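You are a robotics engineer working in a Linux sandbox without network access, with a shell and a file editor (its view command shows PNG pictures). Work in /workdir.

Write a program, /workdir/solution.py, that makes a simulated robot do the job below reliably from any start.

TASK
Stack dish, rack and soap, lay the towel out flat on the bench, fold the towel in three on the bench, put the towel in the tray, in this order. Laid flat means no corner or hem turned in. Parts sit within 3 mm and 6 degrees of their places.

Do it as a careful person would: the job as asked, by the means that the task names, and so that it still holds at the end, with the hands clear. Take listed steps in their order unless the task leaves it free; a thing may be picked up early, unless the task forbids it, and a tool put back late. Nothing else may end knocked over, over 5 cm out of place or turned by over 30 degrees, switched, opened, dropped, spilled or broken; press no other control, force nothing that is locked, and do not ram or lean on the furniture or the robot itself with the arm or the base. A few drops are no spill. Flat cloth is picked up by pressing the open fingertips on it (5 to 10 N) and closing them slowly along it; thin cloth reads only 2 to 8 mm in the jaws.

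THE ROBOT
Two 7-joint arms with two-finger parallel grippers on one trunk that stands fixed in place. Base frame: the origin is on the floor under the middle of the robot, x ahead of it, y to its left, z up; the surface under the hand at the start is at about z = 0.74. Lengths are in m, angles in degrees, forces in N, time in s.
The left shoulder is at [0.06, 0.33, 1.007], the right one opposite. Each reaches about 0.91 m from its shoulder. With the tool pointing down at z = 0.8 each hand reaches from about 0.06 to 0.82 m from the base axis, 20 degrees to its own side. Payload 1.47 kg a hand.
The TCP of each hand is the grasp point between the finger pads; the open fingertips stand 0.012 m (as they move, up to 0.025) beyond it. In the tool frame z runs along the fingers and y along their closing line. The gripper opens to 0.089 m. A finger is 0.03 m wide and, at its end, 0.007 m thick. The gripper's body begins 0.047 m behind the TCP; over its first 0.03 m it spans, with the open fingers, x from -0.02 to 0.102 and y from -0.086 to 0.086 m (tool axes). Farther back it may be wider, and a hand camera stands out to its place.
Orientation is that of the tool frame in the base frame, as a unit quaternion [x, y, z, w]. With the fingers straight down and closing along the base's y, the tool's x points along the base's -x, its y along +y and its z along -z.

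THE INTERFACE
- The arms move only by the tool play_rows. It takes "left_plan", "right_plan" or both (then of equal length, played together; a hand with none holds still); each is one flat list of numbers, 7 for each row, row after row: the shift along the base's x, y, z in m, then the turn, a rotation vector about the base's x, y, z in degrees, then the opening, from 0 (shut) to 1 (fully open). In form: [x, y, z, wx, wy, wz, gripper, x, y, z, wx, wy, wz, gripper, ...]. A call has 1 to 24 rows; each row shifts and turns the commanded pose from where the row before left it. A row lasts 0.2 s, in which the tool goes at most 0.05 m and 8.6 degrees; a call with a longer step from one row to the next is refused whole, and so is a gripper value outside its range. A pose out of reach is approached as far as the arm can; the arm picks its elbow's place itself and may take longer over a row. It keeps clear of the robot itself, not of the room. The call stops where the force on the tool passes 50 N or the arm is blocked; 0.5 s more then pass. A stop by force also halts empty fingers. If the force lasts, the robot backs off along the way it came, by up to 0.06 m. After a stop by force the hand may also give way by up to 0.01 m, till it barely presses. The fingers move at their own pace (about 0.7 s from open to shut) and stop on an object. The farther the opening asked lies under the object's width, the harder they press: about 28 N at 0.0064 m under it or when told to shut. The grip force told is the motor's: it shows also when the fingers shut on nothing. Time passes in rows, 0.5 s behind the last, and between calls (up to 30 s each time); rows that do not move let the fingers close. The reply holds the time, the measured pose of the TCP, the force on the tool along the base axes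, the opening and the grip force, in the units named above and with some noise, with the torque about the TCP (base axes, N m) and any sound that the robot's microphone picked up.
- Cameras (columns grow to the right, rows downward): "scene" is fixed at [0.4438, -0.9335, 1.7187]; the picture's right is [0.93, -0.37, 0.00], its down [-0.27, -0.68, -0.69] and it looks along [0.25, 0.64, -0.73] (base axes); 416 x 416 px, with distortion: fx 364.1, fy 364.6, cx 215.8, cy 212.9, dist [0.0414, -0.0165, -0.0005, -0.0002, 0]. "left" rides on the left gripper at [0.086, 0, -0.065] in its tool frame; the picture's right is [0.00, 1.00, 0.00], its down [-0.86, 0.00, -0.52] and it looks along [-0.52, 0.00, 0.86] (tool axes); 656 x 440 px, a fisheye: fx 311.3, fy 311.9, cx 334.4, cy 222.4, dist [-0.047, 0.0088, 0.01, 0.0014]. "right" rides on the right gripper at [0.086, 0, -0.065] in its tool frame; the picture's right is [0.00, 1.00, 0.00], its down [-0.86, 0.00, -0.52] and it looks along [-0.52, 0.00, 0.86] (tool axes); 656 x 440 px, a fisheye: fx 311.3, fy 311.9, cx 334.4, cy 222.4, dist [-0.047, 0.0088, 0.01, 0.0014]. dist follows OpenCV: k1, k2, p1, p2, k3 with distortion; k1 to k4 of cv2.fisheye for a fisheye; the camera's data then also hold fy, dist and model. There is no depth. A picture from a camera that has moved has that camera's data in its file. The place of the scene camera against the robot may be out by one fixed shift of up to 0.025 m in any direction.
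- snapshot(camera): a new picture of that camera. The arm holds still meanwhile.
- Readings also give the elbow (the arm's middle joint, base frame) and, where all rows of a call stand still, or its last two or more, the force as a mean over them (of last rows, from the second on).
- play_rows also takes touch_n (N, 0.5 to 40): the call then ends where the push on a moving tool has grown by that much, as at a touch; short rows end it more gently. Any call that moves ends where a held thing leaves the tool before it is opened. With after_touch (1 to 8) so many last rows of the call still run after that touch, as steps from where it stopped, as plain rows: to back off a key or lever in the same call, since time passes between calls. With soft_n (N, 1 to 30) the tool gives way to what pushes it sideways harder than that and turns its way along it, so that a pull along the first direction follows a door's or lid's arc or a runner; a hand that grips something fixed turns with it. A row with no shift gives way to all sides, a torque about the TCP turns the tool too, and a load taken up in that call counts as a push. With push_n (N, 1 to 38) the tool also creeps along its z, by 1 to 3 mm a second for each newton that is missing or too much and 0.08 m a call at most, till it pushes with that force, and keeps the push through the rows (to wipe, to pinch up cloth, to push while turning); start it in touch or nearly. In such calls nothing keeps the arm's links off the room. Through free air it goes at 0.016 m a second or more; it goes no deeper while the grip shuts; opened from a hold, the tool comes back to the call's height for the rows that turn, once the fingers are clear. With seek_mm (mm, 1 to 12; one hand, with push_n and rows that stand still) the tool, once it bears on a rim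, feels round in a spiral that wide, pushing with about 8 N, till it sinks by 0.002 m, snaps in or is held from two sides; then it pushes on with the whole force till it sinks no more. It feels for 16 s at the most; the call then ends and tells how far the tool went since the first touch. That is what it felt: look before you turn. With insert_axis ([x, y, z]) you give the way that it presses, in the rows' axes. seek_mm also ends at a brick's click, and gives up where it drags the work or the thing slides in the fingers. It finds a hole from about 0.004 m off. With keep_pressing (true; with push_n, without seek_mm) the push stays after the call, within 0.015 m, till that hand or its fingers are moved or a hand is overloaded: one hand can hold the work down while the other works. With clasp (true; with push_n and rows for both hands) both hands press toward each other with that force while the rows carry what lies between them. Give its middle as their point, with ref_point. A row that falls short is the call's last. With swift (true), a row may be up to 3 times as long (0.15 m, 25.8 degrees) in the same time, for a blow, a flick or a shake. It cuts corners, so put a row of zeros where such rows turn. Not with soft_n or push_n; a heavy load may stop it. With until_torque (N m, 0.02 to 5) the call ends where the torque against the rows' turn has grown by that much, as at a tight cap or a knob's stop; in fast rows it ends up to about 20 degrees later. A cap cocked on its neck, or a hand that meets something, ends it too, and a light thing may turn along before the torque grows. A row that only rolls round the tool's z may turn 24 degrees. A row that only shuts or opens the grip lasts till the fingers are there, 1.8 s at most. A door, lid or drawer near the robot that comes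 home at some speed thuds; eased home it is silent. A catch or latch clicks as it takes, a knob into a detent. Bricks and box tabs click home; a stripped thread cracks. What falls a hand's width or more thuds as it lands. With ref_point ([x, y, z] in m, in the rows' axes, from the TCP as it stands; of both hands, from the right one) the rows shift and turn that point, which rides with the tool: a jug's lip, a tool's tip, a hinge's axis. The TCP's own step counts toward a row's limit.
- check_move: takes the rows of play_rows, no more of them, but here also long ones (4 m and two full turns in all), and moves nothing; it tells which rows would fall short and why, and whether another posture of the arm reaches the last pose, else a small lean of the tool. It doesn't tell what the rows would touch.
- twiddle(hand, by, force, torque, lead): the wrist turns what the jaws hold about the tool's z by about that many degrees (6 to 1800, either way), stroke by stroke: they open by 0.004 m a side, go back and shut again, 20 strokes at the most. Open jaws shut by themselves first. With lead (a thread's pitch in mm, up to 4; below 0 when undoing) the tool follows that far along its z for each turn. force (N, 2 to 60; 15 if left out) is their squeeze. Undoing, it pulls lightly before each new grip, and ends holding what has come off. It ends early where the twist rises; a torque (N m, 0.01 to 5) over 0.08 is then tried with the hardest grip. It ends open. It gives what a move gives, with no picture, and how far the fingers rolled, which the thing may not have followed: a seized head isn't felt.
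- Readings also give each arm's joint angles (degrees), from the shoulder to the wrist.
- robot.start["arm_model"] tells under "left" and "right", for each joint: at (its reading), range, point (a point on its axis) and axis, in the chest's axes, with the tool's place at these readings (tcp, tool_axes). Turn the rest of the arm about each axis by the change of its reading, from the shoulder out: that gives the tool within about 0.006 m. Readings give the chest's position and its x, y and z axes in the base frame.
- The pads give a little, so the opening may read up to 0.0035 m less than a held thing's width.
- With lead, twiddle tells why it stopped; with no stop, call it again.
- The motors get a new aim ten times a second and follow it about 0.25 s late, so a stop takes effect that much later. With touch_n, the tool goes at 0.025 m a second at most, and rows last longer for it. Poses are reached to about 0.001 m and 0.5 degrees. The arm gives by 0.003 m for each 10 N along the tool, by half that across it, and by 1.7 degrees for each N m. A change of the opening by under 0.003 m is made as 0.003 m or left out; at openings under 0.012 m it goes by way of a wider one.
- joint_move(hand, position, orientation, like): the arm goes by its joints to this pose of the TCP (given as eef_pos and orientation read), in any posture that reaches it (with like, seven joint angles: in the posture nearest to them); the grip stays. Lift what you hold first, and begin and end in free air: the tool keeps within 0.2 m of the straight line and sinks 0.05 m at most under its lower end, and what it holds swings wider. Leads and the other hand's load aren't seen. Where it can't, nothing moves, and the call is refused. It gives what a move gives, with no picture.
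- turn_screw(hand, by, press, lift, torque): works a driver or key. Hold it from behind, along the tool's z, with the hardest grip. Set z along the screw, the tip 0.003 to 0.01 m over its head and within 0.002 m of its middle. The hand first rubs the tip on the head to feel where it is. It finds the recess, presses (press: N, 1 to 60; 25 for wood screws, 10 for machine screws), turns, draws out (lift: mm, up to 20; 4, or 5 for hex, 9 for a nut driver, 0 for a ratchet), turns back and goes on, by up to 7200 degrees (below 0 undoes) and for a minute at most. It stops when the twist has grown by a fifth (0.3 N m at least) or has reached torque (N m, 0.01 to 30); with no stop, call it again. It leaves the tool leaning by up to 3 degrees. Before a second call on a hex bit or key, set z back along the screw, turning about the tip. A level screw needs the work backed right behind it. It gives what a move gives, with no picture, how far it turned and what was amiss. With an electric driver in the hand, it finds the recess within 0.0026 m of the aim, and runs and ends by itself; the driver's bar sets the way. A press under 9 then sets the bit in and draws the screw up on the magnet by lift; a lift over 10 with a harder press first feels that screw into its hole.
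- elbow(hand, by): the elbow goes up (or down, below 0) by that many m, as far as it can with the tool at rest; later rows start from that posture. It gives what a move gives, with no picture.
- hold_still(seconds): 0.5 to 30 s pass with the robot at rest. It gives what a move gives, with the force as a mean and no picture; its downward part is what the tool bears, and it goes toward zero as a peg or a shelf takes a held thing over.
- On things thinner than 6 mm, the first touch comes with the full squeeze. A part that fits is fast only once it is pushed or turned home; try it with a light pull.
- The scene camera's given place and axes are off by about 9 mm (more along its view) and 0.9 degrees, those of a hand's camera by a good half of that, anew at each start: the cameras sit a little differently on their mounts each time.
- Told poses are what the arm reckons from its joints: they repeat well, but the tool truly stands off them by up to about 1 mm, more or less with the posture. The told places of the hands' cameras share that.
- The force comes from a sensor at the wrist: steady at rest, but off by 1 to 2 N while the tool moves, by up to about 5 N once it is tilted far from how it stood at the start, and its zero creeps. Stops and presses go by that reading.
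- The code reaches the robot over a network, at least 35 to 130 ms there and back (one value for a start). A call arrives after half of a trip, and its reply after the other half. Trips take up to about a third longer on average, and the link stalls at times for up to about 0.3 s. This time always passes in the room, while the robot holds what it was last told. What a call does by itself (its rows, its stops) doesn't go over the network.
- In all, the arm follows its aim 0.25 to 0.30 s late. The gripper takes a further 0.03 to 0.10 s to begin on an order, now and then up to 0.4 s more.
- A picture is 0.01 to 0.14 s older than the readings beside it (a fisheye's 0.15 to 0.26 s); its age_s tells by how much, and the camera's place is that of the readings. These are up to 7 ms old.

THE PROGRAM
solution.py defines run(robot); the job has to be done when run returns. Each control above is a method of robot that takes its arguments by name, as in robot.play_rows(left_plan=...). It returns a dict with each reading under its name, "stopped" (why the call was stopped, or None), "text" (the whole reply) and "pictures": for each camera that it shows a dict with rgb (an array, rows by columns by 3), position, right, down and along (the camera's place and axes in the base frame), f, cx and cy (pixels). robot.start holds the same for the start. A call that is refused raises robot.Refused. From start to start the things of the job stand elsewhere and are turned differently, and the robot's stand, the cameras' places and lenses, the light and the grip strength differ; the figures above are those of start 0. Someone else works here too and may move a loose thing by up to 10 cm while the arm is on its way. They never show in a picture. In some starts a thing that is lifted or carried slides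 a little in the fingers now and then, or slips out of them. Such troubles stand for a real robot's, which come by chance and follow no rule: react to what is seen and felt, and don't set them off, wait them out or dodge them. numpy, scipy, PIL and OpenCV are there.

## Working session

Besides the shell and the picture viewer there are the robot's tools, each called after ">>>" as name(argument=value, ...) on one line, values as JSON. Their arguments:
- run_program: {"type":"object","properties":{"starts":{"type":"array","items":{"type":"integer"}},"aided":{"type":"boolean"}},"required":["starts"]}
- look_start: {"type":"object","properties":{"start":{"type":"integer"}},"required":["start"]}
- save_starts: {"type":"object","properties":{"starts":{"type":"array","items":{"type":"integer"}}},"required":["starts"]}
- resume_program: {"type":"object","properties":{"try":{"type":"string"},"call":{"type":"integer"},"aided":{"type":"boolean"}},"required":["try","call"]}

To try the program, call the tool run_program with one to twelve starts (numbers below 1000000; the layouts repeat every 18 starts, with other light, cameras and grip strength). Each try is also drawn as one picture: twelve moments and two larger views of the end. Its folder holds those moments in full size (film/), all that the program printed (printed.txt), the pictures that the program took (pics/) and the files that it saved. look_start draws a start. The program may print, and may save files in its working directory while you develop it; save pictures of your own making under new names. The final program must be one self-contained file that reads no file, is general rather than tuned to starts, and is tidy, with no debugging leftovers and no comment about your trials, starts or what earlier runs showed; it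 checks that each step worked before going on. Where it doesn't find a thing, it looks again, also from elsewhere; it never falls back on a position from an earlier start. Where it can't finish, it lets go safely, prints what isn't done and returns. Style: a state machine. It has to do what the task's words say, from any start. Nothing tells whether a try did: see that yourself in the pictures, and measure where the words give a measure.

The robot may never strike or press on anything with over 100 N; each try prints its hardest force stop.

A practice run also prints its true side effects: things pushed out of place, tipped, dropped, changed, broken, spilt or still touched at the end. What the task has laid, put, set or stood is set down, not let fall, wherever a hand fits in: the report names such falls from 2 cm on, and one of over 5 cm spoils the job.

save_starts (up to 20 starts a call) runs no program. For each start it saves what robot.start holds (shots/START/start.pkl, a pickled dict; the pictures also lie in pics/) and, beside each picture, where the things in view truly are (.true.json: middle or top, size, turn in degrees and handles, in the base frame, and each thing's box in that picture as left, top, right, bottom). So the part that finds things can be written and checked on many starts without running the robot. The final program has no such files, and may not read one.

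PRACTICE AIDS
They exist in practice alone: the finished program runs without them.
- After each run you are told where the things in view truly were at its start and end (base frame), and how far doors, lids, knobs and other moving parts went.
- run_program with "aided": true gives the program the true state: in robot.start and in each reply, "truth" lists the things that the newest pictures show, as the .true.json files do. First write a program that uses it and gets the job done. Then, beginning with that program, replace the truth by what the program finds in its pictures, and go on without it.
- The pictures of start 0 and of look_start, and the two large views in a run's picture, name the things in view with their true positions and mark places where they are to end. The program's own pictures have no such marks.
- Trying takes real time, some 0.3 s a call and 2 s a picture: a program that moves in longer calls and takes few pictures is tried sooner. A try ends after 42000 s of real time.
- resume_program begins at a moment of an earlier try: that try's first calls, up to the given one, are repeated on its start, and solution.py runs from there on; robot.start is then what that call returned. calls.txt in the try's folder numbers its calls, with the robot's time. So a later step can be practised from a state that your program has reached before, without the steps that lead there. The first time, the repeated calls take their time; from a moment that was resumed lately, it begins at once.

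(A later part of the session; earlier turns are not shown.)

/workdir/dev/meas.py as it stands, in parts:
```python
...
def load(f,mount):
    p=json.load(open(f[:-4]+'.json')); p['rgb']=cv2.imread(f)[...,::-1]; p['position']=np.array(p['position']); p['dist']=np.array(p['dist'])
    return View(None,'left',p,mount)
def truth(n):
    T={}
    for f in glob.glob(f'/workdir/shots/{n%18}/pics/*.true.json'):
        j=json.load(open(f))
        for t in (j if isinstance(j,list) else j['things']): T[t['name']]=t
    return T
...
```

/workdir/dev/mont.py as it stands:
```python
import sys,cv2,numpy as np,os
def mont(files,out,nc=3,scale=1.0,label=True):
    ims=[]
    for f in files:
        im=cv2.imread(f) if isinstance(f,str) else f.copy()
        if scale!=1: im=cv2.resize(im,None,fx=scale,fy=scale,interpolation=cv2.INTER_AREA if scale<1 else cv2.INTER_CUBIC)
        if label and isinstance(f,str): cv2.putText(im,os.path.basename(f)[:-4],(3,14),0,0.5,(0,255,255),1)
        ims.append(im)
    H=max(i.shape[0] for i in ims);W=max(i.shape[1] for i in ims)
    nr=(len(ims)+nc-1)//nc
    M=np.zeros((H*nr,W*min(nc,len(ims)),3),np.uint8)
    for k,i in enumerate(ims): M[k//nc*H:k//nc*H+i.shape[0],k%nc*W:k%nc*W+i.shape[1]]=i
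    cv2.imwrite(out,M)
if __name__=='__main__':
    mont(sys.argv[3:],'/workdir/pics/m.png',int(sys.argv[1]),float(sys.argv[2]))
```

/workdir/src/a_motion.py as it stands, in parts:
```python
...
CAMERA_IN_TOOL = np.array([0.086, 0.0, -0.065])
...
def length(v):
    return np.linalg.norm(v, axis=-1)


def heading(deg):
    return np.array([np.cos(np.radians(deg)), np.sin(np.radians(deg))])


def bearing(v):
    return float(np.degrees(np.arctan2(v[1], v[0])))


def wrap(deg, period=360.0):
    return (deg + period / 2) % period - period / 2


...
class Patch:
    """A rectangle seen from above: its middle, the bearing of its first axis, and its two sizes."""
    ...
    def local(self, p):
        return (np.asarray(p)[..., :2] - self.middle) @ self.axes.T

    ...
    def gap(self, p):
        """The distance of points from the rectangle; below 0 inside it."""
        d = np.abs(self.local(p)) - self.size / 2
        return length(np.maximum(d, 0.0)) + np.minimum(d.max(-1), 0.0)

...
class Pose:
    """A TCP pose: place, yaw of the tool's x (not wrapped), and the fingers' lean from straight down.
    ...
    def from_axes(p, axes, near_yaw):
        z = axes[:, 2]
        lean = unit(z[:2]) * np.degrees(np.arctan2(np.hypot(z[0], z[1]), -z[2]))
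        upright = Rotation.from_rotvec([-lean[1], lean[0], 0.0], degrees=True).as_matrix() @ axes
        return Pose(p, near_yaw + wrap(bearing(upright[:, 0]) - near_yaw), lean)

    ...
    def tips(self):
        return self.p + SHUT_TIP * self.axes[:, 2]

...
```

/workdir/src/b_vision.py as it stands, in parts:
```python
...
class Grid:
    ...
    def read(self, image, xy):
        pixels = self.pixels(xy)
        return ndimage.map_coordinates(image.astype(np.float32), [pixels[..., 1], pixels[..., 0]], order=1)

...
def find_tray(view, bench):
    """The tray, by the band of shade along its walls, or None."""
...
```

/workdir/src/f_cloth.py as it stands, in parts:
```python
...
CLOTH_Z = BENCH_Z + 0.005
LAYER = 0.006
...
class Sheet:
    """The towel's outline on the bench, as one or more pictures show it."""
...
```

>>> run_program(starts=[180003,270006,360007,450008,540009,630010,720011,810013,900014,990015,123460,654335], aided=false)

```text
start 180003: the program ran to its end; ended at 1100 s after 514 calls; force stops 0; side effects: none; picture: runs/044_start180003/film.png
truly, at the start (base frame, m): white soap dish middle [0.394, 0.759, 0.763], turned -102.0 degrees; slatted soap rack middle [0.3, 0.663, 0.762], turned -66.0 degrees; green soap middle [0.214, 0.61, 0.765], turned 109.0 degrees; towel middle [0.562, 0.381, 0.765], its own corners [[0.591, 0.295, 0.743], [0.626, 0.394, 0.743], [0.591, 0.499, 0.743], [0.537, 0.304, 0.786]], 20% lying open; bench top [0.689, 0.444, 0.74], turned -59.0 degrees; tray inside top [0.718, 0.084, 0.745], turned -71.0 degrees; small black work board middle [0.311, 0.667, 0.746], turned -68.0 degrees
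truly, at the end (base frame, m): white soap dish middle [0.391, 0.72, 0.763], turned -67.0 degrees; slatted soap rack middle [0.392, 0.719, 0.768], turned -67.0 degrees; green soap middle [0.392, 0.719, 0.789], turned 112.0 degrees; towel middle [0.702, 0.08, 0.755], its own corners [[0.578, -0.01, 0.755], [0.854, 0.06, 0.762], [0.822, 0.18, 0.776], [0.543, 0.094, 0.765]], 33% lying open; bench top [0.689, 0.444, 0.74], turned -59.0 degrees; tray inside top [0.718, 0.084, 0.745], turned -71.0 degrees; small black work board middle [0.311, 0.668, 0.746], turned -68.0 degrees
set_rack: a move was stopped: stopped in row 6 (left hand): the held thing left the tool; the commanded pose is now the measured one
set_rack: a move was stopped: stopped in row 12 (left hand): the held thing left the tool; the commanded pose is now the measured one
take_corners: no corner trails clearly
Done.

start 270006: the program ran to its end; ended at 482 s after 231 calls; force stops 0; side effects: none; picture: runs/044_start270006/film.png
truly, at the start (base frame, m): white soap dish middle [0.531, 0.143, 0.763], turned -22.0 degrees; slatted soap rack middle [0.422, 0.283, 0.756], turned -79.0 degrees; green soap middle [0.318, 0.286, 0.765], turned 127.0 degrees; towel middle [0.51, -0.123, 0.765], its own corners [[0.484, -0.221, 0.743], [0.57, -0.147, 0.743], [0.599, -0.031, 0.743], [0.438, -0.18, 0.777]], 21% lying open; bench top [0.65, -0.137, 0.74], turned -91.0 degrees; tray inside top [0.452, -0.421, 0.745], turned -95.0 degrees; small black work board middle [0.419, 0.217, 0.746], turned -93.0 degrees; tray middle [0.452, -0.421, 0.754], turned -95.0 degrees
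truly, at the end (base frame, m): white soap dish middle [0.522, 0.23, 0.763], turned -92.0 degrees; slatted soap rack middle [0.522, 0.23, 0.768], turned -92.0 degrees; green soap middle [0.522, 0.229, 0.789], turned -92.0 degrees; towel middle [0.456, -0.421, 0.755], its own corners [[0.595, -0.387, 0.768], [0.307, -0.359, 0.756], [0.312, -0.473, 0.768], [0.607, -0.48, 0.759]], 34% lying open; bench top [0.65, -0.137, 0.74], turned -91.0 degrees; tray inside top [0.452, -0.421, 0.745], turned -95.0 degrees; tray middle [0.452, -0.421, 0.754], turned -95.0 degrees; small black work board middle [0.419, 0.217, 0.746], turned -93.0 degrees
smooth: the hem was not caught
Done.

start 360007: the program ran to its end; ended at 423 s after 201 calls; force stops 0; side effects: none; picture: runs/044_start360007/film.png
truly, at the start (base frame, m): white soap dish middle [0.575, 0.317, 0.763], turned 42.0 degrees; slatted soap rack middle [0.359, 0.312, 0.756], turned 63.0 degrees; green soap middle [0.36, 0.203, 0.765], turned -12.0 degrees; towel middle [0.511, -0.093, 0.765], its own corners [[0.526, -0.189, 0.743], [0.572, -0.091, 0.743], [0.552, 0.028, 0.743], [0.51, -0.167, 0.802]], 21% lying open; bench top [0.657, -0.114, 0.74], turned -93.0 degrees; tray inside top [0.482, -0.408, 0.745], turned -89.0 degrees; small black work board middle [0.46, 0.246, 0.746], turned -83.0 degrees; tray middle [0.482, -0.408, 0.754], turned -89.0 degrees
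truly, at the end (base frame, m): white soap dish middle [0.537, 0.286, 0.763], turned 7.0 degrees; slatted soap rack middle [0.537, 0.286, 0.768], turned 7.0 degrees; green soap middle [0.537, 0.285, 0.789], turned 7.0 degrees; towel middle [0.488, -0.401, 0.756], its own corners [[0.341, -0.333, 0.771], [0.633, -0.345, 0.765], [0.622, -0.453, 0.77], [0.339, -0.447, 0.756]], 34% lying open; bench top [0.657, -0.114, 0.74], turned -93.0 degrees; tray inside top [0.482, -0.408, 0.745], turned -89.0 degrees; small black work board middle [0.46, 0.246, 0.746], turned -83.0 degrees; tray middle [0.482, -0.408, 0.754], turned -89.0 degrees
Done.

start 450008: the program ran to its end; ended at 455 s after 209 calls; force stops 0; side effects: none; picture: runs/044_start450008/film.png
truly, at the start (base frame, m): white soap dish middle [0.494, 0.271, 0.763], turned -79.0 degrees; slatted soap rack middle [0.394, 0.252, 0.762], turned -77.0 degrees; green soap middle [0.303, 0.235, 0.765], turned -83.0 degrees; towel middle [0.407, -0.033, 0.762], its own corners [[0.403, -0.127, 0.743], [0.475, -0.049, 0.744], [0.493, 0.046, 0.743], [0.294, -0.061, 0.743]], 24% lying open; bench top [0.601, -0.115, 0.74], turned -92.0 degrees; tray inside top [0.418, -0.43, 0.745], turned -83.0 degrees; tray middle [0.418, -0.43, 0.754], turned -83.0 degrees; small black work board middle [0.406, 0.254, 0.746], turned -79.0 degrees
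truly, at the end (base frame, m): white soap dish middle [0.494, 0.271, 0.763], turned -79.0 degrees; slatted soap rack middle [0.493, 0.271, 0.768], turned -79.0 degrees; green soap middle [0.494, 0.27, 0.789], turned -79.0 degrees; towel middle [0.431, -0.443, 0.755], its own corners [[0.299, -0.528, 0.755], [0.579, -0.461, 0.77], [0.556, -0.356, 0.762], [0.272, -0.422, 0.764]], 34% lying open; bench top [0.601, -0.115, 0.74], turned -92.0 degrees; tray inside top [0.418, -0.43, 0.745], turned -83.0 degrees; small black work board middle [0.406, 0.254, 0.746], turned -79.0 degrees; tray middle [0.418, -0.43, 0.754], turned -83.0 degrees
Done.

start 540009: the program ran to its end; ended at 427 s after 202 calls; force stops 0; side effects: none; picture: runs/044_start540009/film.png
truly, at the start (base frame, m): white soap dish middle [0.559, 0.327, 0.763], turned 97.0 degrees; slatted soap rack middle [0.438, 0.323, 0.756], turned 87.0 degrees; green soap middle [0.396, 0.213, 0.765], turned 157.0 degrees; towel middle [0.546, -0.005, 0.766], its own corners [[0.549, -0.098, 0.743], [0.607, -0.01, 0.743], [0.591, 0.107, 0.743], [0.545, -0.06, 0.799]], 19% lying open; bench top [0.686, -0.065, 0.74], turned -86.0 degrees; tray inside top [0.53, -0.371, 0.745], turned -103.0 degrees; small black work board middle [0.444, 0.281, 0.746], turned -86.0 degrees; tray middle [0.53, -0.371, 0.754], turned -103.0 degrees
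truly, at the end (base frame, m): white soap dish middle [0.545, 0.286, 0.763], turned 93.0 degrees; slatted soap rack middle [0.545, 0.287, 0.768], turned 92.0 degrees; green soap middle [0.545, 0.287, 0.789], turned 92.0 degrees; towel middle [0.53, -0.362, 0.755], its own corners [[0.675, -0.364, 0.762], [0.408, -0.267, 0.756], [0.37, -0.376, 0.768], [0.65, -0.464, 0.759]], 33% lying open; bench top [0.686, -0.065, 0.74], turned -86.0 degrees; tray inside top [0.53, -0.371, 0.745], turned -103.0 degrees; small black work board middle [0.444, 0.281, 0.746], turned -86.0 degrees; tray middle [0.53, -0.371, 0.754], turned -103.0 degrees
Done.

start 630010: the program ran to its end; ended at 468 s after 233 calls; force stops 0; side effects: none; picture: runs/044_start630010/film.png
truly, at the start (base frame, m): white soap dish middle [0.57, 0.35, 0.763], turned 54.0 degrees; slatted soap rack middle [0.437, 0.316, 0.762], turned -93.0 degrees; green soap middle [0.344, 0.324, 0.765], turned -99.0 degrees; towel middle [0.488, 0.053, 0.768], its own corners [[0.48, -0.036, 0.743], [0.553, 0.04, 0.744], [0.564, 0.17, 0.743], [0.463, -0.02, 0.793]], 20% lying open; bench top [0.688, -0.055, 0.74], turned -87.0 degrees; tray inside top [0.523, -0.447, 0.745], turned -95.0 degrees; small black work board middle [0.449, 0.315, 0.746], turned -95.0 degrees; tray middle [0.523, -0.447, 0.754], turned -95.0 degrees
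truly, at the end (base frame, m): white soap dish middle [0.549, 0.324, 0.763], turned 85.0 degrees; slatted soap rack middle [0.549, 0.325, 0.768], turned -95.0 degrees; green soap middle [0.55, 0.324, 0.789], turned -96.0 degrees; towel middle [0.538, -0.433, 0.754], its own corners [[0.686, -0.395, 0.752], [0.396, -0.374, 0.76], [0.389, -0.501, 0.752], [0.679, -0.507, 0.759]], 37% lying open; bench top [0.688, -0.055, 0.74], turned -87.0 degrees; tray inside top [0.523, -0.447, 0.745], turned -95.0 degrees; small black work board middle [0.449, 0.315, 0.746], turned -95.0 degrees; tray middle [0.523, -0.447, 0.754], turned -95.0 degrees
set_dish: a move was stopped: stopped in row 9 (left hand): the held thing left the tool; the commanded pose is now the measured one
set_dish: a move was stopped: stopped in row 5 (left hand): the held thing left the tool; the commanded pose is now the measured one
set_rack: the rack has been moved
Done.

start 720011: the program ran to its end; ended at 539 s after 268 calls; force stops 0; side effects: none; picture: runs/044_start720011/film.png
truly, at the start (base frame, m): white soap dish middle [0.587, 0.325, 0.763], turned -84.0 degrees; slatted soap rack middle [0.461, 0.298, 0.762], turned -92.0 degrees; green soap middle [0.371, 0.361, 0.765], turned 153.0 degrees; towel middle [0.52, -0.103, 0.765], its own corners [[0.504, -0.202, 0.743], [0.58, -0.119, 0.744], [0.596, -0.016, 0.743], [0.459, -0.161, 0.78]], 20% lying open; bench top [0.691, -0.068, 0.74], turned -87.0 degrees; tray inside top [0.535, -0.367, 0.745], turned -94.0 degrees; small black work board middle [0.473, 0.297, 0.746], turned -94.0 degrees; tray middle [0.535, -0.367, 0.754], turned -94.0 degrees
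truly, at the end (base frame, m): white soap dish middle [0.575, 0.307, 0.763], turned -94.0 degrees; slatted soap rack middle [0.575, 0.306, 0.768], turned -94.0 degrees; green soap middle [0.575, 0.306, 0.789], turned 86.0 degrees; towel middle [0.545, -0.37, 0.756], its own corners [[0.394, -0.416, 0.768], [0.682, -0.446, 0.764], [0.688, -0.338, 0.771], [0.403, -0.306, 0.759]], 32% lying open; bench top [0.691, -0.068, 0.74], turned -87.0 degrees; tray inside top [0.535, -0.367, 0.745], turned -94.0 degrees; small black work board middle [0.473, 0.297, 0.746], turned -94.0 degrees; tray middle [0.535, -0.367, 0.754], turned -94.0 degrees
take_corners: no corner trails clearly
Done.

start 810013: the program ran to its end; ended at 490 s after 225 calls; force stops 0; side effects: none; picture: runs/044_start810013/film.png
truly, at the start (base frame, m): white soap dish middle [0.588, 0.408, 0.763], turned 95.0 degrees; slatted soap rack middle [0.459, 0.256, 0.756], turned -82.0 degrees; green soap middle [0.374, 0.353, 0.765], turned 42.0 degrees; towel middle [0.551, 0.036, 0.767], its own corners [[0.547, -0.051, 0.743], [0.617, 0.029, 0.744], [0.614, 0.137, 0.743], [0.525, -0.043, 0.791]], 20% lying open; bench top [0.719, 0.005, 0.74], turned -84.0 degrees; tray inside top [0.596, -0.314, 0.745], turned -89.0 degrees; small black work board middle [0.461, 0.338, 0.746], turned -84.0 degrees; tray middle [0.596, -0.314, 0.754], turned -89.0 degrees
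truly, at the end (base frame, m): white soap dish middle [0.559, 0.363, 0.763], turned 96.0 degrees; slatted soap rack middle [0.559, 0.363, 0.768], turned -84.0 degrees; green soap middle [0.559, 0.363, 0.789], turned 96.0 degrees; towel middle [0.601, -0.3, 0.755], its own corners [[0.736, -0.375, 0.756], [0.444, -0.342, 0.764], [0.454, -0.236, 0.757], [0.741, -0.271, 0.767]], 33% lying open; bench top [0.719, 0.005, 0.74], turned -84.0 degrees; tray inside top [0.596, -0.314, 0.745], turned -89.0 degrees; small black work board middle [0.461, 0.338, 0.746], turned -84.0 degrees; tray middle [0.596, -0.314, 0.754], turned -89.0 degrees
set_rack: the rack has been moved
Done.

start 900014: the program ran to its end; ended at 596 s after 270 calls; force stops 0; side effects: none; picture: runs/044_start900014/film.png
truly, at the start (base frame, m): white soap dish middle [0.57, 0.221, 0.763], turned 84.0 degrees; slatted soap rack middle [0.452, 0.28, 0.762], turned -83.0 degrees; green soap middle [0.362, 0.209, 0.765], turned -25.0 degrees; towel middle [0.566, -0.028, 0.765], its own corners [[0.553, -0.131, 0.743], [0.63, -0.045, 0.743], [0.64, 0.073, 0.743], [0.526, -0.098, 0.783]], 21% lying open; bench top [0.71, -0.047, 0.74], turned -87.0 degrees; tray inside top [0.551, -0.361, 0.745], turned -80.0 degrees; small black work board middle [0.464, 0.281, 0.746], turned -85.0 degrees; tray middle [0.551, -0.361, 0.754], turned -80.0 degrees
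truly, at the end (base frame, m): white soap dish middle [0.563, 0.289, 0.763], turned 95.0 degrees; slatted soap rack middle [0.562, 0.29, 0.768], turned -85.0 degrees; green soap middle [0.562, 0.289, 0.789], turned -85.0 degrees; towel middle [0.54, -0.367, 0.756], its own corners [[0.41, -0.445, 0.768], [0.69, -0.388, 0.762], [0.663, -0.277, 0.768], [0.384, -0.345, 0.764]], 33% lying open; bench top [0.71, -0.047, 0.74], turned -87.0 degrees; tray inside top [0.551, -0.361, 0.745], turned -80.0 degrees; small black work board middle [0.464, 0.281, 0.746], turned -85.0 degrees; tray middle [0.551, -0.361, 0.754], turned -80.0 degrees
take_corners: no corner trails clearly
Done.

start 990015: the program ran to its end; ended at 728 s after 388 calls; force stops 0; side effects: none; picture: runs/044_start990015/film.png
truly, at the start (base frame, m): white soap dish middle [0.614, 0.096, 0.763], turned -144.0 degrees; slatted soap rack middle [0.488, 0.168, 0.756], turned 77.0 degrees; green soap middle [0.388, 0.192, 0.765], turned 67.0 degrees; towel middle [0.45, -0.067, 0.767], its own corners [[0.429, -0.155, 0.743], [0.51, -0.088, 0.743], [0.531, 0.025, 0.743], [0.418, -0.137, 0.796]], 20% lying open; bench top [0.655, -0.194, 0.74], turned -99.0 degrees; tray inside top [0.443, -0.53, 0.745], turned -103.0 degrees; small black work board middle [0.522, 0.202, 0.746], turned -107.0 degrees; tray middle [0.443, -0.53, 0.754], turned -103.0 degrees
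truly, at the end (base frame, m): white soap dish middle [0.609, 0.19, 0.763], turned -108.0 degrees; slatted soap rack middle [0.61, 0.19, 0.768], turned 72.0 degrees; green soap middle [0.61, 0.189, 0.789], turned 72.0 degrees; towel middle [0.468, -0.543, 0.754], its own corners [[0.586, -0.651, 0.749], [0.306, -0.569, 0.764], [0.34, -0.456, 0.759], [0.624, -0.534, 0.756]], 36% lying open; bench top [0.655, -0.194, 0.74], turned -99.0 degrees; tray inside top [0.468, -0.538, 0.745], turned -103.0 degrees; small black work board middle [0.522, 0.202, 0.746], turned -107.0 degrees; tray middle [0.468, -0.538, 0.754], turned -103.0 degrees
set_dish: a move was stopped: stopped in row 6 (left hand): the held thing left the tool; the commanded pose is now the measured one
set_rack: a move was stopped: stopped in row 7 (left hand): the held thing left the tool; the commanded pose is now the measured one
set_rack: a move was stopped: stopped in row 7 (left hand): the held thing left the tool; the commanded pose is now the measured one
set_soap: a move was stopped: stopped in row 13 (left hand): the held thing left the tool; the commanded pose is now the measured one
set_soap: the soap does not go into its place
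set_soap: a move was stopped: stopped in row 5 (left hand): the held thing left the tool; the commanded pose is now the measured one
set_soap: a move was stopped: stopped in row 9 (left hand): the held thing left the tool; the commanded pose is now the measured one
carry: the folded towel was not caught by all its layers
Done.

start 123460: the program ran to its end; ended at 464 s after 209 calls; force stops 0; side effects: none; picture: runs/044_start123460/film.png
truly, at the start (base frame, m): white soap dish middle [0.553, 0.39, 0.763], turned -33.0 degrees; slatted soap rack middle [0.451, 0.29, 0.762], turned 99.0 degrees; green soap middle [0.353, 0.304, 0.765], turned -44.0 degrees; towel middle [0.457, 0.017, 0.765], its own corners [[0.46, -0.077, 0.743], [0.519, 0.008, 0.743], [0.506, 0.13, 0.743], [0.421, -0.049, 0.786]], 20% lying open; bench top [0.667, -0.029, 0.74], turned -91.0 degrees; tray inside top [0.475, -0.307, 0.745], turned -99.0 degrees; small black work board middle [0.455, 0.308, 0.746], turned -74.0 degrees; tray middle [0.475, -0.307, 0.754], turned -99.0 degrees
truly, at the end (base frame, m): white soap dish middle [0.547, 0.349, 0.763], turned -74.0 degrees; slatted soap rack middle [0.548, 0.349, 0.768], turned 106.0 degrees; green soap middle [0.547, 0.348, 0.789], turned -74.0 degrees; towel middle [0.485, -0.297, 0.755], its own corners [[0.614, -0.395, 0.748], [0.327, -0.339, 0.766], [0.349, -0.23, 0.769], [0.629, -0.287, 0.766]], 34% lying open; bench top [0.667, -0.029, 0.74], turned -91.0 degrees; tray inside top [0.49, -0.311, 0.745], turned -99.0 degrees; small black work board middle [0.455, 0.308, 0.746], turned -74.0 degrees; tray middle [0.49, -0.311, 0.754], turned -99.0 degrees
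set_rack: a move was stopped: stopped in row 13 (left hand): the held thing left the tool; the commanded pose is now the measured one
Done.

start 654335: the program ran to its end; ended at 469 s after 219 calls; force stops 0; side effects: none; picture: runs/044_start654335/film.png
truly, at the start (base frame, m): white soap dish middle [0.546, 0.438, 0.763], turned -106.0 degrees; slatted soap rack middle [0.419, 0.416, 0.756], turned -82.0 degrees; green soap middle [0.352, 0.256, 0.762], turned -104.0 degrees; towel middle [0.47, -0.041, 0.766], its own corners [[0.483, -0.135, 0.743], [0.53, -0.038, 0.743], [0.51, 0.083, 0.743], [0.44, -0.132, 0.776]], 20% lying open; bench top [0.684, 0.023, 0.74], turned -81.0 degrees; tray inside top [0.552, -0.337, 0.745], turned -89.0 degrees; tray middle [0.552, -0.337, 0.754], turned -89.0 degrees; small black work board middle [0.449, 0.358, 0.746], turned -82.0 degrees
truly, at the end (base frame, m): white soap dish middle [0.537, 0.384, 0.763], turned -82.0 degrees; slatted soap rack middle [0.537, 0.384, 0.768], turned -82.0 degrees; green soap middle [0.538, 0.383, 0.789], turned -82.0 degrees; towel middle [0.551, -0.345, 0.756], its own corners [[0.681, -0.276, 0.766], [0.4, -0.304, 0.753], [0.409, -0.421, 0.77], [0.702, -0.394, 0.77]], 34% lying open; bench top [0.684, 0.023, 0.74], turned -81.0 degrees; tray inside top [0.569, -0.337, 0.745], turned -89.0 degrees; small black work board middle [0.449, 0.358, 0.746], turned -82.0 degrees; tray middle [0.569, -0.337, 0.754], turned -89.0 degrees
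Done.
```

```bash
cd /workdir && python3 dev/mont.py 4 0.6 $(for s in 990015 123460 654335; do ls runs/044_start$s/pics/*.png | tail -5 | head -4; done); sed -n 1916,1978p solution.py; sed -n 1629,1680p solution.py; tail -22 runs/044_start654335/calls.txt | tr '\n' ';'
```

```text
class Carrier:
    """Takes the folded towel by one end and lays it in the tray."""

    def __init__(self, hands):
        self.hands, self.rig, self.eyes, self.top = hands, hands.rig, hands.eyes, hands.top
        self.hand = self.lead = None

    def lay_path(self, hand, lead, yaw):
        """The poses that draw the hanging packet into the tray, the held end leading along the bearing `lead`."""
        tray = self.top.tray
        turn = wrap(tray.angle - lead, 180)
        frame = Patch(tray.middle, lead + turn, tray.size)
        return [self.rig.reaching(hand, frame.place([u, 0.0]), height, yaw + turn)
                for u, height in ((-0.135, 0.32), (-0.126, 0.26), (-0.04, 0.205), (0.085, 0.06), (0.116, 0.018))]

    def plan(self, packet):
        """The easiest way that the arm has room for, as (hand, path, direction into the packet, lead); or None."""
        rig, tray, found = self.rig, self.top.tray, []
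        for hand, out, lead, flip in itertools.product(HANDS, (packet.angle, packet.angle + 180),
                                                       (tray.angle, tray.angle + 180), (90, -90)):
            inward = -heading(out)
            xy = packet.middle - (packet.size[0] / 2 - 0.024) * inward
            yaw = rig.easy_yaw(hand, xy, out + flip, 360.0)
            pitched = self.hands.grasp(hand, xy, yaw, PACKET_OPENING, 30.0)
            grasp = Pose(pitched.p + [0.0, 0.0, 0.006], yaw, pitched.lean + 12 * inward)
            if self.hands.fits(hand, grasp, PACKET_OPENING):
                lifted = rig.reaching(hand, xy + 0.1 * inward, 0.31, yaw)
                laid = self.lay_path(hand, lead, rig.easy_yaw(hand, tray.middle, lead + flip, 360.0))
                cost = (length(grasp.lean) + 3 * length(laid[-1].lean) + length(laid[0].lean) / 3
                        + abs(laid[0].yaw - yaw) / 6
                        + sum(abs(pose.yaw - rig.arm[hand].azimuth(pose.p)) for pose in (grasp, laid[0])) / 10)
                found.append((cost, hand, [grasp.backed(0.07), grasp, lifted] + laid, inward, lead))
        found.sort(key=lambda plan: plan[0])
        return next((plan[1:] for plan in found if rig.best_posture(*plan[1:3])[1] > SAFE_GAP), None)

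    def take(self, sheet, plan):
        """Pinches all three layers at one end, and lifts the packet over the tray."""
        hand, path, inward, self.lead = plan
        self.hand = hand
        self.eyes.park(OTHER[hand])
        self.rig.go(hand, path[0], path[1:], grip=1.0, settle=2)
        self.hands.see_unmoved(hand, sheet)
        if not self.hands.pinch({hand: path[1]}, PACKET_OPENING, 0.015 * inward, 8.0) or self.rig.opening(hand) < 0.009:
            raise Trouble("the folded towel was not caught by all its layers")
        self.hands.carry({hand: path[2:4]}, step=0.025, gentle=True, settle=3)

    def lay(self):
        """Looks where the tray now stands, and lays the packet into it."""
        rig, hand = self.rig, self.hand
        self.top.tray = find_tray(self.eyes.look(hand), rig.bench) or self.top.tray
        self.hands.carry({hand: self.lay_path(hand, self.lead, rig.pose(hand).yaw)}, step=0.025, gentle=True)
        self.hands.let_go([hand], 0.05)


# ---------------------------------------------------------------- the job

STEPS = ("stack dish, rack and soap", "lay the towel out flat", "fold the towel in three", "put the towel in the tray")
MOST_TROUBLES = 30
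MOST_SECONDS = 3000.0


    def held_at(self, hand, xy, height, out, way=None):
        """The pose that holds the pinched tip this high over xy, pointing along the bearing `out` as far as may be."""
        rest = self.rig.arm[hand].azimuth(xy)
        now = self.rig.pose(hand).yaw
        yaw = np.clip(now + wrap(out - self.flip[hand] - now), rest - 140, rest + 140)
        return self.rig.reaching(hand, xy, height, yaw, way)

    def carry(self, paths, step=0.03, **options):
        """Moves hands that hold the cloth, and sees that they still do."""
        stopped = self.rig.follow(paths, step=step, **options)
        if not set(paths) <= set(self.holding()):
            raise Trouble("the towel has slipped out")
        return stopped

    def let_go(self, hands, opening=0.04, drift=(0.0, 0.0), wipe=(0.0, 0.0)):
        """Opens the fingers, none of them going any lower, and lifts them off the cloth.

        A drift while they open, or a wipe after it, lays down the strip that stood between them.
        """
        rig = self.rig
        shifts = {h: at(drift, abs(rig.pose(h).axes[2, 1]) * opening / 2) for h in hands}
        rig.play({h: [np.r_[shifts[h] / 4, np.zeros(3), opening / FULL_OPENING * k / 4] for k in range(1, 5)]
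                  for h in hands})
        wiped = {h: rig.pose(h).moved_to(rig.pose(h).p + at(wipe, 0.0)) for h in hands}
        rig.follow({h: [rig.above(h, dz, wiped[h]) for dz in (0.0, 0.08)] for h in hands}, step=0.016)

    def sink(self, hands):
        """Lowers the hands that hold the towel till it lies on a free part of the bench."""
        paths = {}
        for hand in hands:
            pose, xy = self.rig.pose(hand), self.heap_site.place([0.0, 0.1 * SIDE[hand] * (len(hands) - 1)])
            height = np.clip(pose.tips()[2] - BENCH_Z, 0.1, 0.42)
            paths[hand] = [self.held_at(hand, xy, h, pose.yaw + self.flip[hand]) for h in (height, 0.03)]
        self.rig.follow(paths, step=0.03, gentle=True)

    def put_down(self):
        """After trouble: lays down what is still held, and opens both hands clear of it."""
        rig = self.rig
        for hand in HANDS:
            if rig.grip[hand] < 0.2 and (hand not in self.holding() or rig.pose(hand).tips()[2] < BENCH_Z + 0.045):
                self.let_go([hand])
        if len(self.holding()) == 2:
            try:
                self.sink(HANDS)
            except Trouble:
                rig.set_grip({"right": 0.5})
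        holders = self.holding()
        if len(holders) == 1:
            self.eyes.park(OTHER[holders[0]])
            self.sink(holders)
        if holders:
            self.let_go(holders)
198 420.3 s play_rows;199 420.4 s snapshot;200 424.4 s play_rows;201 427.6 s play_rows;202 427.6 s snapshot;203 429.1 s play_rows;204 430.7 s play_rows;205 434.4 s play_rows;206 435.7 s play_rows;207 441.1 s play_rows;208 441.2 s snapshot;209 446.3 s play_rows;210 448.1 s play_rows;211 449.9 s play_rows;212 453.4 s play_rows;213 456.6 s play_rows;214 456.7 s snapshot;215 460.2 s play_rows;216 464.1 s play_rows;217 464.1 s snapshot;218 465.2 s play_rows;219 468.6 s play_rows;
```

View /workdir/pics/m.png

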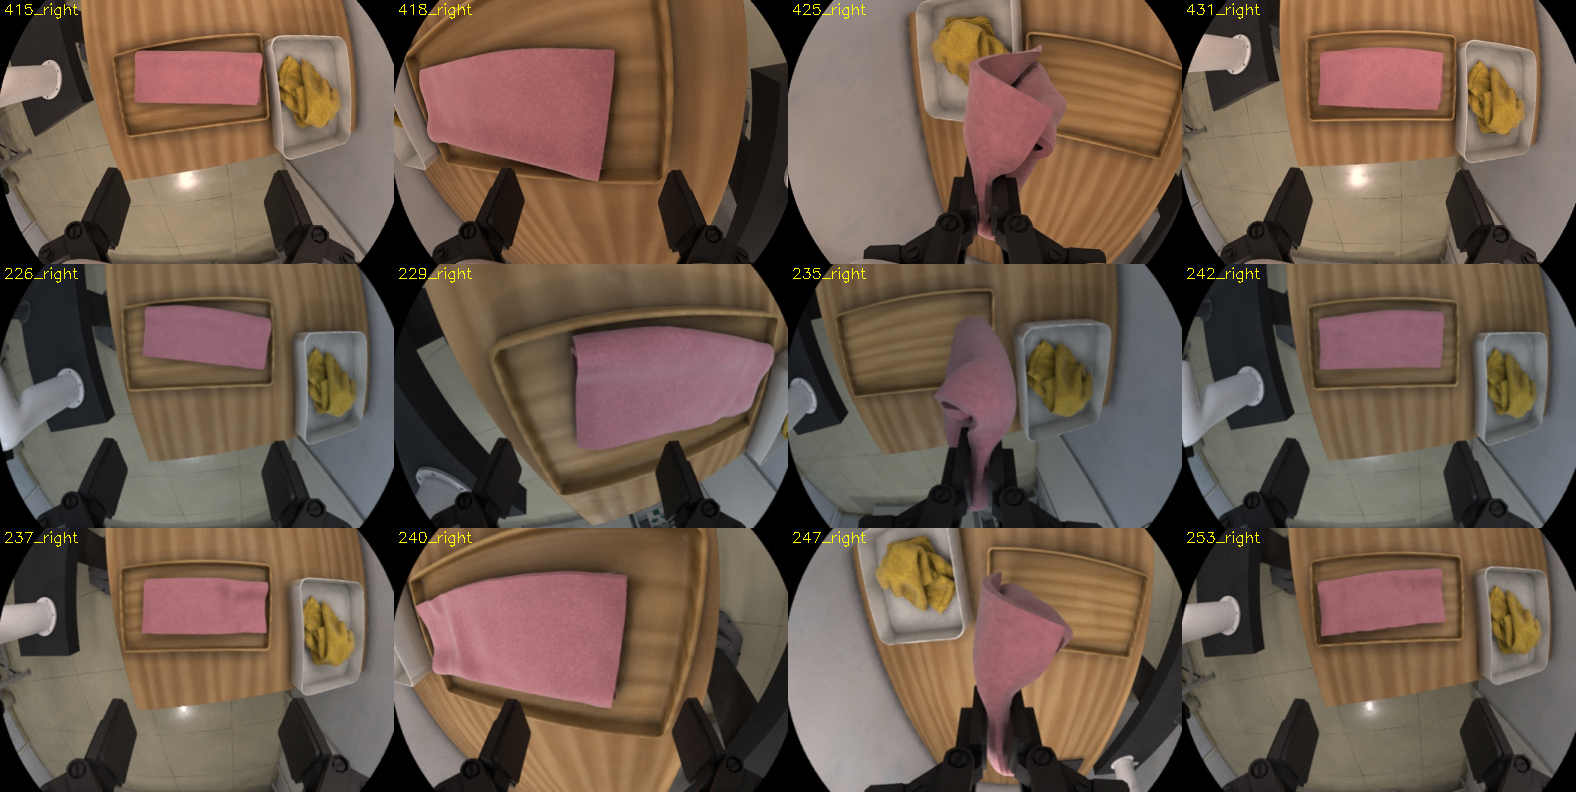

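```bash
cd /workdir && sed -n 101,136p solution.py; sed -n 290,312p solution.py; sed -n 1335,1352p solution.py; sed -n 1532,1602p solution.py
```

```text
class Pose:
    """A TCP pose: place, yaw of the tool's x (not wrapped), and the fingers' lean from straight down.

    The lean is a level vector that points where the fingers do and is as long as the angle in degrees.
    """

    def __init__(self, p, yaw=0.0, lean=(0.0, 0.0)):
        self.p = np.array(p, float)
        self.yaw = float(yaw)
        self.lean = np.array(lean, float)
        tilt = Rotation.from_rotvec([self.lean[1], -self.lean[0], 0.0], degrees=True).as_matrix()
        self.axes = tilt @ turn_z(self.yaw) @ np.diag([1.0, -1.0, -1.0])

    @staticmethod
    def from_axes(p, axes, near_yaw):
        z = axes[:, 2]
        lean = unit(z[:2]) * np.degrees(np.arctan2(np.hypot(z[0], z[1]), -z[2]))
        upright = Rotation.from_rotvec([-lean[1], lean[0], 0.0], degrees=True).as_matrix() @ axes
        return Pose(p, near_yaw + wrap(bearing(upright[:, 0]) - near_yaw), lean)

    def moved_to(self, p):
        return Pose(p, self.yaw, self.lean)

    def raised(self, dz):
        return self.moved_to(self.p + [0.0, 0.0, dz])

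    def backed(self, distance):
        return self.moved_to(self.p - distance * self.axes[:, 2])

    def tips(self):
        return self.p + SHUT_TIP * self.axes[:, 2]

    def toward(self, other, s):
        return Pose(self.p + s * (other.p - self.p), self.yaw + s * (other.yaw - self.yaw),
                    self.lean + s * (other.lean - self.lean))

    def spare(self, hand, tips, lean):
        """How much room the arm has left with its shut fingertips at these points, leaning by these vectors."""
        arm, angle = self.arm[hand], np.radians(length(lean))
        z = at(unit(lean) * np.sin(angle)[..., None], -np.cos(angle))
        p = tips - SHUT_TIP * z
        wrist = p - arm.TOOL_LENGTH * z
        cramped = length((wrist - arm.shoulder)[..., :2]) - 0.2
        return np.minimum(np.minimum(arm.slack(p, z), cramped), self.room_gap(wrist) - 0.13)

    def reaching(self, hand, xy, height, yaw, way=None, most=65.0, room=0.0):
        """The pose with the shut fingertips this high over xy. It leans as it must: outward, or along `way`."""
        tips, out = at(xy, BENCH_Z + height), heading(self.arm[hand].azimuth(xy))
        if way is not None:
            out = np.asarray(way) * np.sign(np.dot(way, out))
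        leans = np.arange(0.0, min(most, 38 + 150 * height) + 0.1, 2.5)[:, None] * out
        lean = leans[np.argmax(np.minimum(self.spare(hand, tips, leans), room))]
        return Pose(tips, yaw, lean).backed(SHUT_TIP)

    def above(self, hand, dz, pose=None):
        """A pose (by default the hand's own) raised, and drawn in as far as the arm's reach asks."""
        arm, pose = self.arm[hand], (pose or self.pose(hand)).raised(dz)
        short = min(arm.slack(pose.p, pose.axes[:, 2]), 0.0)
        return pose.moved_to(pose.p + at(short * heading(arm.azimuth(pose.p)), 0.0))
class Sheet:
    """The towel's outline on the bench, as one or more pictures show it."""

    def __init__(self, views, middle, half, z=CLOTH_Z):
        self.views, self.z = views, z
        self.grid = grid = Grid(middle, half, z, 0.002)
        found = np.array([view.classes(grid.points) for view in views])
        self.seen = (found != UNSEEN).any(0)
        pink = ndimage.binary_closing(self.seen & np.isin(found, (PINK, UNSEEN)).all(0), iterations=2)
        blobs = grid.blobs(ndimage.binary_opening(pink, iterations=2), 0.0008)
        if not blobs:
            raise Trouble("the towel is not in sight")
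        self.mask = ndimage.binary_fill_holes(np.any(blobs, axis=0))
        self.area = self.mask.sum() * grid.pitch ** 2
        self.box = grid.box(self.mask)
        self.outline = grid.points[self.mask & ~ndimage.binary_erosion(self.mask)][:, :2]
        self.cut_off = grid.read(ndimage.binary_erosion(self.seen, iterations=4), self.outline) < 0.5

    def overlook(self, target, angle, z):
        """The whole outline from above, with the hands clear; it takes as many pictures as that needs."""
        rig, views = self.rig, []
        elsewhere = itertools.cycle((self.top.tray.middle, self.site.middle, self.top.board.middle, rig.bench.middle))
        for turn in (0, 0, 90, 0, 90, 45):
            hand = "left" if length(target - rig.arm["left"].shoulder[:2]) < 0.72 else "right"
            wrist = wrap(angle + 90 + turn - rig.arm[hand].azimuth(target) + 30 * SIDE[hand], 180) - 30 * SIDE[hand]
            self.eyes.park(OTHER[hand])
            try:
                views.append(self.eyes.look_over(hand, target, 0.46, wrist, 14))
                sheet = Sheet(views, rig.bench.place([-0.15, 0.0]), 0.65, z)
            except Trouble:
                target = next(elsewhere)
                continue
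            if not sheet.cut_off.any():
                return sheet
            target = (sheet.box.middle + sheet.outline[sheet.cut_off].mean(0)) / 2
        raise Trouble("the towel does not show as a whole")

    def see_unmoved(self, hand, sheet):
        """Looks from a hand that is about to pinch whether the towel still lies as it did.

        A raised fold seems displaced from so near, so each alarm in a row widens the tolerance.
        """
        self.alarms += 1
        near = Sheet([self.eyes.look(hand)], self.rig.pose(hand).tips(), 0.17, sheet.z)
        if near.strays_from(sheet) > 0.015 * self.alarms:
            raise Trouble("the towel has been moved")
        self.alarms = 0

    def fits(self, hand, grasp, opening):
        """Whether the arm reaches a grasp, and the fingers and the gripper's body have room there."""
        top = self.top
        fingers = grasp.p + np.array([(x, y * (opening / 2 + 0.008), 0.02) for x in (-0.015, 0.015)
                                      for y in (-1, 1)]) @ grasp.axes.T
        body = grasp.p + np.array([(x, y, -0.047) for x in (-0.02, 0.04, 0.102)
                                   for y in (-0.086, 0.0, 0.086)]) @ grasp.axes.T
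        ground = np.select([top.tall_gap(body) < 0.015, top.gap(body) < 0.015], [TALL_TOP, LOW_TOP], BENCH_Z + 0.015)
        return (top.finger_gap(fingers).min() > 0.003 and (body[:, 2] > ground).all()
                and self.rig.spare(hand, grasp.tips(), grasp.lean) > -0.006)

    def grasp(self, hand, xy, yaw, opening, most=30.0):
        """The pose that sets the open fingertips on the cloth at xy; it leans only about their closing line."""
        pose = self.rig.reaching(hand, xy, 0.008, yaw, heading(yaw), most)
        return pose.backed(tip_reach(opening) - SHUT_TIP).raised(0.015 * np.sin(np.radians(length(pose.lean))))

    def tip_grasp(self, hand, tip, inset=DEEP):
        """The grasp across a tip, with the camera outside it if that can be; or None."""
        xy, rig = tip.p - inset * tip.out, self.rig
        for flip in (0.0, 180.0):
            yaw = rig.easy_yaw(hand, xy, bearing(tip.out) + flip, 360.0)
            grasp = self.grasp(hand, xy, yaw, tip_opening(inset))
            if abs(yaw - rig.arm[hand].azimuth(xy)) < 158 and self.fits(hand, grasp, tip_opening(inset)):
                return grasp
        return None

    def pinch(self, grasps, opening, drift=(0.0, 0.0), force=7.0):
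        """Presses the open fingertips on the cloth and shuts them slowly; tells whether all of them caught it."""
        rig, share = self.rig, opening / FULL_OPENING
        rig.follow({h: grasp.backed(0.025) for h, grasp in grasps.items()}, step=0.02,
                   grips=dict.fromkeys(grasps, share), settle=1)
        rig.follow(grasps, step=0.005, touch_n=4)
        rows = [np.r_[np.zeros(6), share]] * 4 + [np.r_[np.divide(drift, 8), np.zeros(4), share * k / 8]
                                                  for k in range(7, -1, -1)]
        rig.play(dict.fromkeys(grasps, rows + [np.zeros(7)]), push_n=force)
        try:
            self.carry({h: rig.pose(h).raised(0.02) for h in grasps}, step=0.01)
        except Trouble:
            return False
        return True
```

```bash
cd /workdir && cat > dev/meas2.py <<'EOF'
import sys
src=open('/workdir/dev/meas.py').read().split("if __name__")[0]; exec(src)
CAMAX=np.array([[0,1,0],[-0.857,0,-0.515],[-0.515,0,0.857]])
def toolpose(f):
    p=json.load(open(f[:-4]+'.json')); A=np.array([p[k] for k in('right','down','along')]); R=A.T@CAMAX
    return Pose.from_axes(np.array(p['position'])-R@CAMERA_IN_TOOL,R,0)
def one(d):
    n=int(d.split('start')[1]); T=truth(n); b=T['bench']; bench=Patch(b['top'],b['yaw']+90,(0.8,1.2)); tm=np.array(T['tray inside']['top'][:2])
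    F=[f for f in sorted(glob.glob(d+'/pics/*.png'))[-14:]]; P=[toolpose(f) for f in F]; out=[]
    for i in range(1,len(F)-1):
        if abs(P[i].tips()[2]-1.06)<0.006 and abs(length(P[i].tips()[:2]-tm)-0.135)<0.03 and P[i-1].p[2]<0.88:
            v=load(F[i+1],np.zeros(6)); tray=find_tray(v,bench); s=Sheet([v],tm,0.3,CLOTH_Z+LAYER)
            lead=bearing(tm-P[i].tips()[:2]); fr=Patch(tray.middle,lead+wrap(tray.angle-lead,180),tray.size)
            o=fr.local(s.outline); pts=fr.local(s.grid.points[s.mask][:,:2]); u0,u1=o[:,0].min(),o[:,0].max()
            vt=pts[(pts[:,0]<u0+.06)&(pts[:,0]>u0+.025),1].mean(); vh=pts[(pts[:,0]>u1-.06)&(pts[:,0]<u1-.025),1].mean()
            sg=np.sign(heading(P[i].yaw)@heading(fr.angle+90))
            g=P[i-1]; gl=g.lean@heading(g.yaw)
            out.append(f"{n:6d} L{n%18:2d} {F[i][-9:-4].strip('_'):5s} lead {lead:4.0f} tail {1000*u0:4.0f} head {1000*u1:4.0f} | along tool x: tail {1000*vt*sg:3.0f} head {1000*vh*sg:3.0f} grasplean {gl:3.0f} hanglean x {P[i].lean@heading(P[i].yaw):3.0f} lead {P[i].lean@heading(lead):3.0f} sg {sg:+.0f} over {1000*tray.gap(s.outline).max():3.0f}")
    return '\n'.join(out)
if __name__=='__main__':
    for r in sys.argv[1:]:
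        for d in sorted(glob.glob(f'/workdir/runs/{r}_start*')): print(one(d))
EOF
timeout 550 python3 dev/meas2.py 042 043 044 | sort -k2,3
```

```text
    54 L 0 right lead  -14 tail -144 head  175 | along tool x: tail  24 head  -4 grasplean   0 hanglean x  -0 lead   0 sg +1 over  -7
    72 L 0 right lead  -16 tail -144 head  173 | along tool x: tail  28 head  -1 grasplean  -0 hanglean x  -0 lead   0 sg +1 over  -9
    55 L 1 right lead   -5 tail -158 head  158 | along tool x: tail  24 head   2 grasplean  -1 hanglean x   0 lead   0 sg +1 over -14
    73 L 1 right lead   -6 tail -147 head  173 | along tool x: tail  19 head  -6 grasplean  -0 hanglean x  -0 lead   0 sg +1 over -10
    56 L 2 right lead    8 tail -144 head  157 | along tool x: tail  -0 head   5 grasplean   0 hanglean x  -0 lead   0 sg +1 over -26
    74 L 2 right lead   13 tail -146 head  160 | along tool x: tail  -2 head   8 grasplean  -0 hanglean x  -0 lead   0 sg -1 over -22
    57 L 3 left  lead -160 tail -133 head  167 | along tool x: tail  32 head -10 grasplean   0 hanglean x  20 lead -31 sg +1 over  -8
    75 L 3 left  lead -161 tail -157 head  171 | along tool x: tail  37 head -12 grasplean  -0 hanglean x  20 lead -31 sg +1 over   2
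180003 L 3 left  lead -160 tail -138 head  170 | along tool x: tail   3 head -14 grasplean  -0 hanglean x  20 lead -31 sg +1 over -13
    58 L 4 right lead    9 tail -153 head  151 | along tool x: tail   1 head   4 grasplean   0 hanglean x   0 lead   0 sg -1 over -30
    76 L 4 right lead    9 tail -140 head  167 | along tool x: tail  16 head   3 grasplean  -0 hanglean x   0 lead  -0 sg -1 over -15
    59 L 5 right lead -172 tail -152 head  152 | along tool x: tail   1 head   1 grasplean  -0 hanglean x   2 lead  -9 sg +1 over -30
    77 L 5 right lead -174 tail -143 head  165 | along tool x: tail   5 head  -5 grasplean  -0 hanglean x   2 lead  -9 sg +1 over -18
    60 L 6 right lead   -8 tail -154 head  153 | along tool x: tail  22 head   5 grasplean   0 hanglean x  -0 lead  -0 sg +1 over -15
270006 L 6 right lead   -9 tail -145 head  164 | along tool x: tail  -2 head   5 grasplean  -0 hanglean x   0 lead   0 sg +1 over -18
    61 L 7 right lead   -6 tail -157 head  142 | along tool x: tail   1 head   4 grasplean  -0 hanglean x  -0 lead  -0 sg -1 over -26
360007 L 7 right lead   -4 tail -149 head  159 | along tool x: tail -17 head  -4 grasplean  -0 hanglean x   0 lead  -0 sg -1 over -20
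    62 L 8 right lead    4 tail -149 head  159 | along tool x: tail -17 head  -3 grasplean   0 hanglean x  -0 lead  -0 sg -1 over -17
450008 L 8 right lead    6 tail -148 head  168 | along tool x: tail  27 head   1 grasplean  -1 hanglean x  -0 lead  -0 sg -1 over -10
    63 L 9 right lead  -16 tail -139 head  170 | along tool x: tail   7 head  -2 grasplean   0 hanglean x  -1 lead  -0 sg +1 over -13
540009 L 9 right lead  -15 tail -159 head  145 | along tool x: tail  22 head   2 grasplean  -0 hanglean x  -0 lead  -0 sg +1 over -18
    64 L10 right lead   -6 tail -145 head  161 | along tool x: tail  -9 head  -6 grasplean  -0 hanglean x  -0 lead   0 sg +1 over -21
630010 L10 right lead  -10 tail -139 head  168 | along tool x: tail   9 head  23 grasplean  -0 hanglean x  -0 lead  -0 sg +1 over -10
    65 L11 right lead   -6 tail -143 head  175 | along tool x: tail  18 head   0 grasplean   0 hanglean x  -0 lead   0 sg +1 over  -7
720011 L11 right lead   -6 tail -146 head  161 | along tool x: tail  -0 head  -4 grasplean   0 hanglean x  -0 lead   0 sg +1 over -21
    66 L12 right lead  -10 tail -159 head  160 | along tool x: tail  22 head  -1 grasplean  -0 hanglean x  -0 lead   0 sg +1 over -15
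    67 L13 right lead   -0 tail -153 head  166 | along tool x: tail  37 head  -2 grasplean  -0 hanglean x  -0 lead   0 sg +1 over  -4
810013 L13 right lead    2 tail -160 head  159 | along tool x: tail  24 head   4 grasplean   0 hanglean x  -0 lead   0 sg +1 over -14
    68 L14 right lead -168 tail -140 head  170 | along tool x: tail   1 head -13 grasplean   0 hanglean x   2 lead -12 sg +1 over -13
900014 L14 right lead -162 tail -140 head  171 | along tool x: tail   2 head   5 grasplean  -0 hanglean x   2 lead -12 sg +1 over -12
    69 L15 right lead  -15 tail -149 head  155 | along tool x: tail  16 head  -8 grasplean  -0 hanglean x   0 lead  -0 sg +1 over -23
990015 L15 right lead  -12 tail -106 head  199 | along tool x: tail  25 head  -3 grasplean  -0 hanglean x  -0 lead   0 sg +1 over  16
990015 L15 right lead  168 tail -153 head  158 | along tool x: tail   9 head   9 grasplean  -0 hanglean x   4 lead -25 sg +1 over -23
    70 L16 right lead  -13 tail -150 head  162 | along tool x: tail  35 head   4 grasplean  -0 hanglean x  -0 lead   0 sg +1 over  -7
123460 L16 right lead  -12 tail -139 head  185 | along tool x: tail  36 head   2 grasplean  -0 hanglean x  -0 lead  -0 sg +1 over   2
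123460 L16 right lead  169 tail -148 head  168 | along tool x: tail  10 head   7 grasplean   0 hanglean x   1 lead  -9 sg -1 over -15
    71 L17 right lead   -4 tail -142 head  157 | along tool x: tail  38 head   4 grasplean   0 hanglean x  -0 lead  -0 sg +1 over  -5
654335 L17 right lead   -2 tail -136 head  183 | along tool x: tail   4 head   0 grasplean  -0 hanglean x  -0 lead   0 sg +1 over   0
654335 L17 right lead -177 tail -141 head  176 | along tool x: tail  -3 head  17 grasplean  -0 hanglean x   0 lead -10 sg +1 over  -6
```

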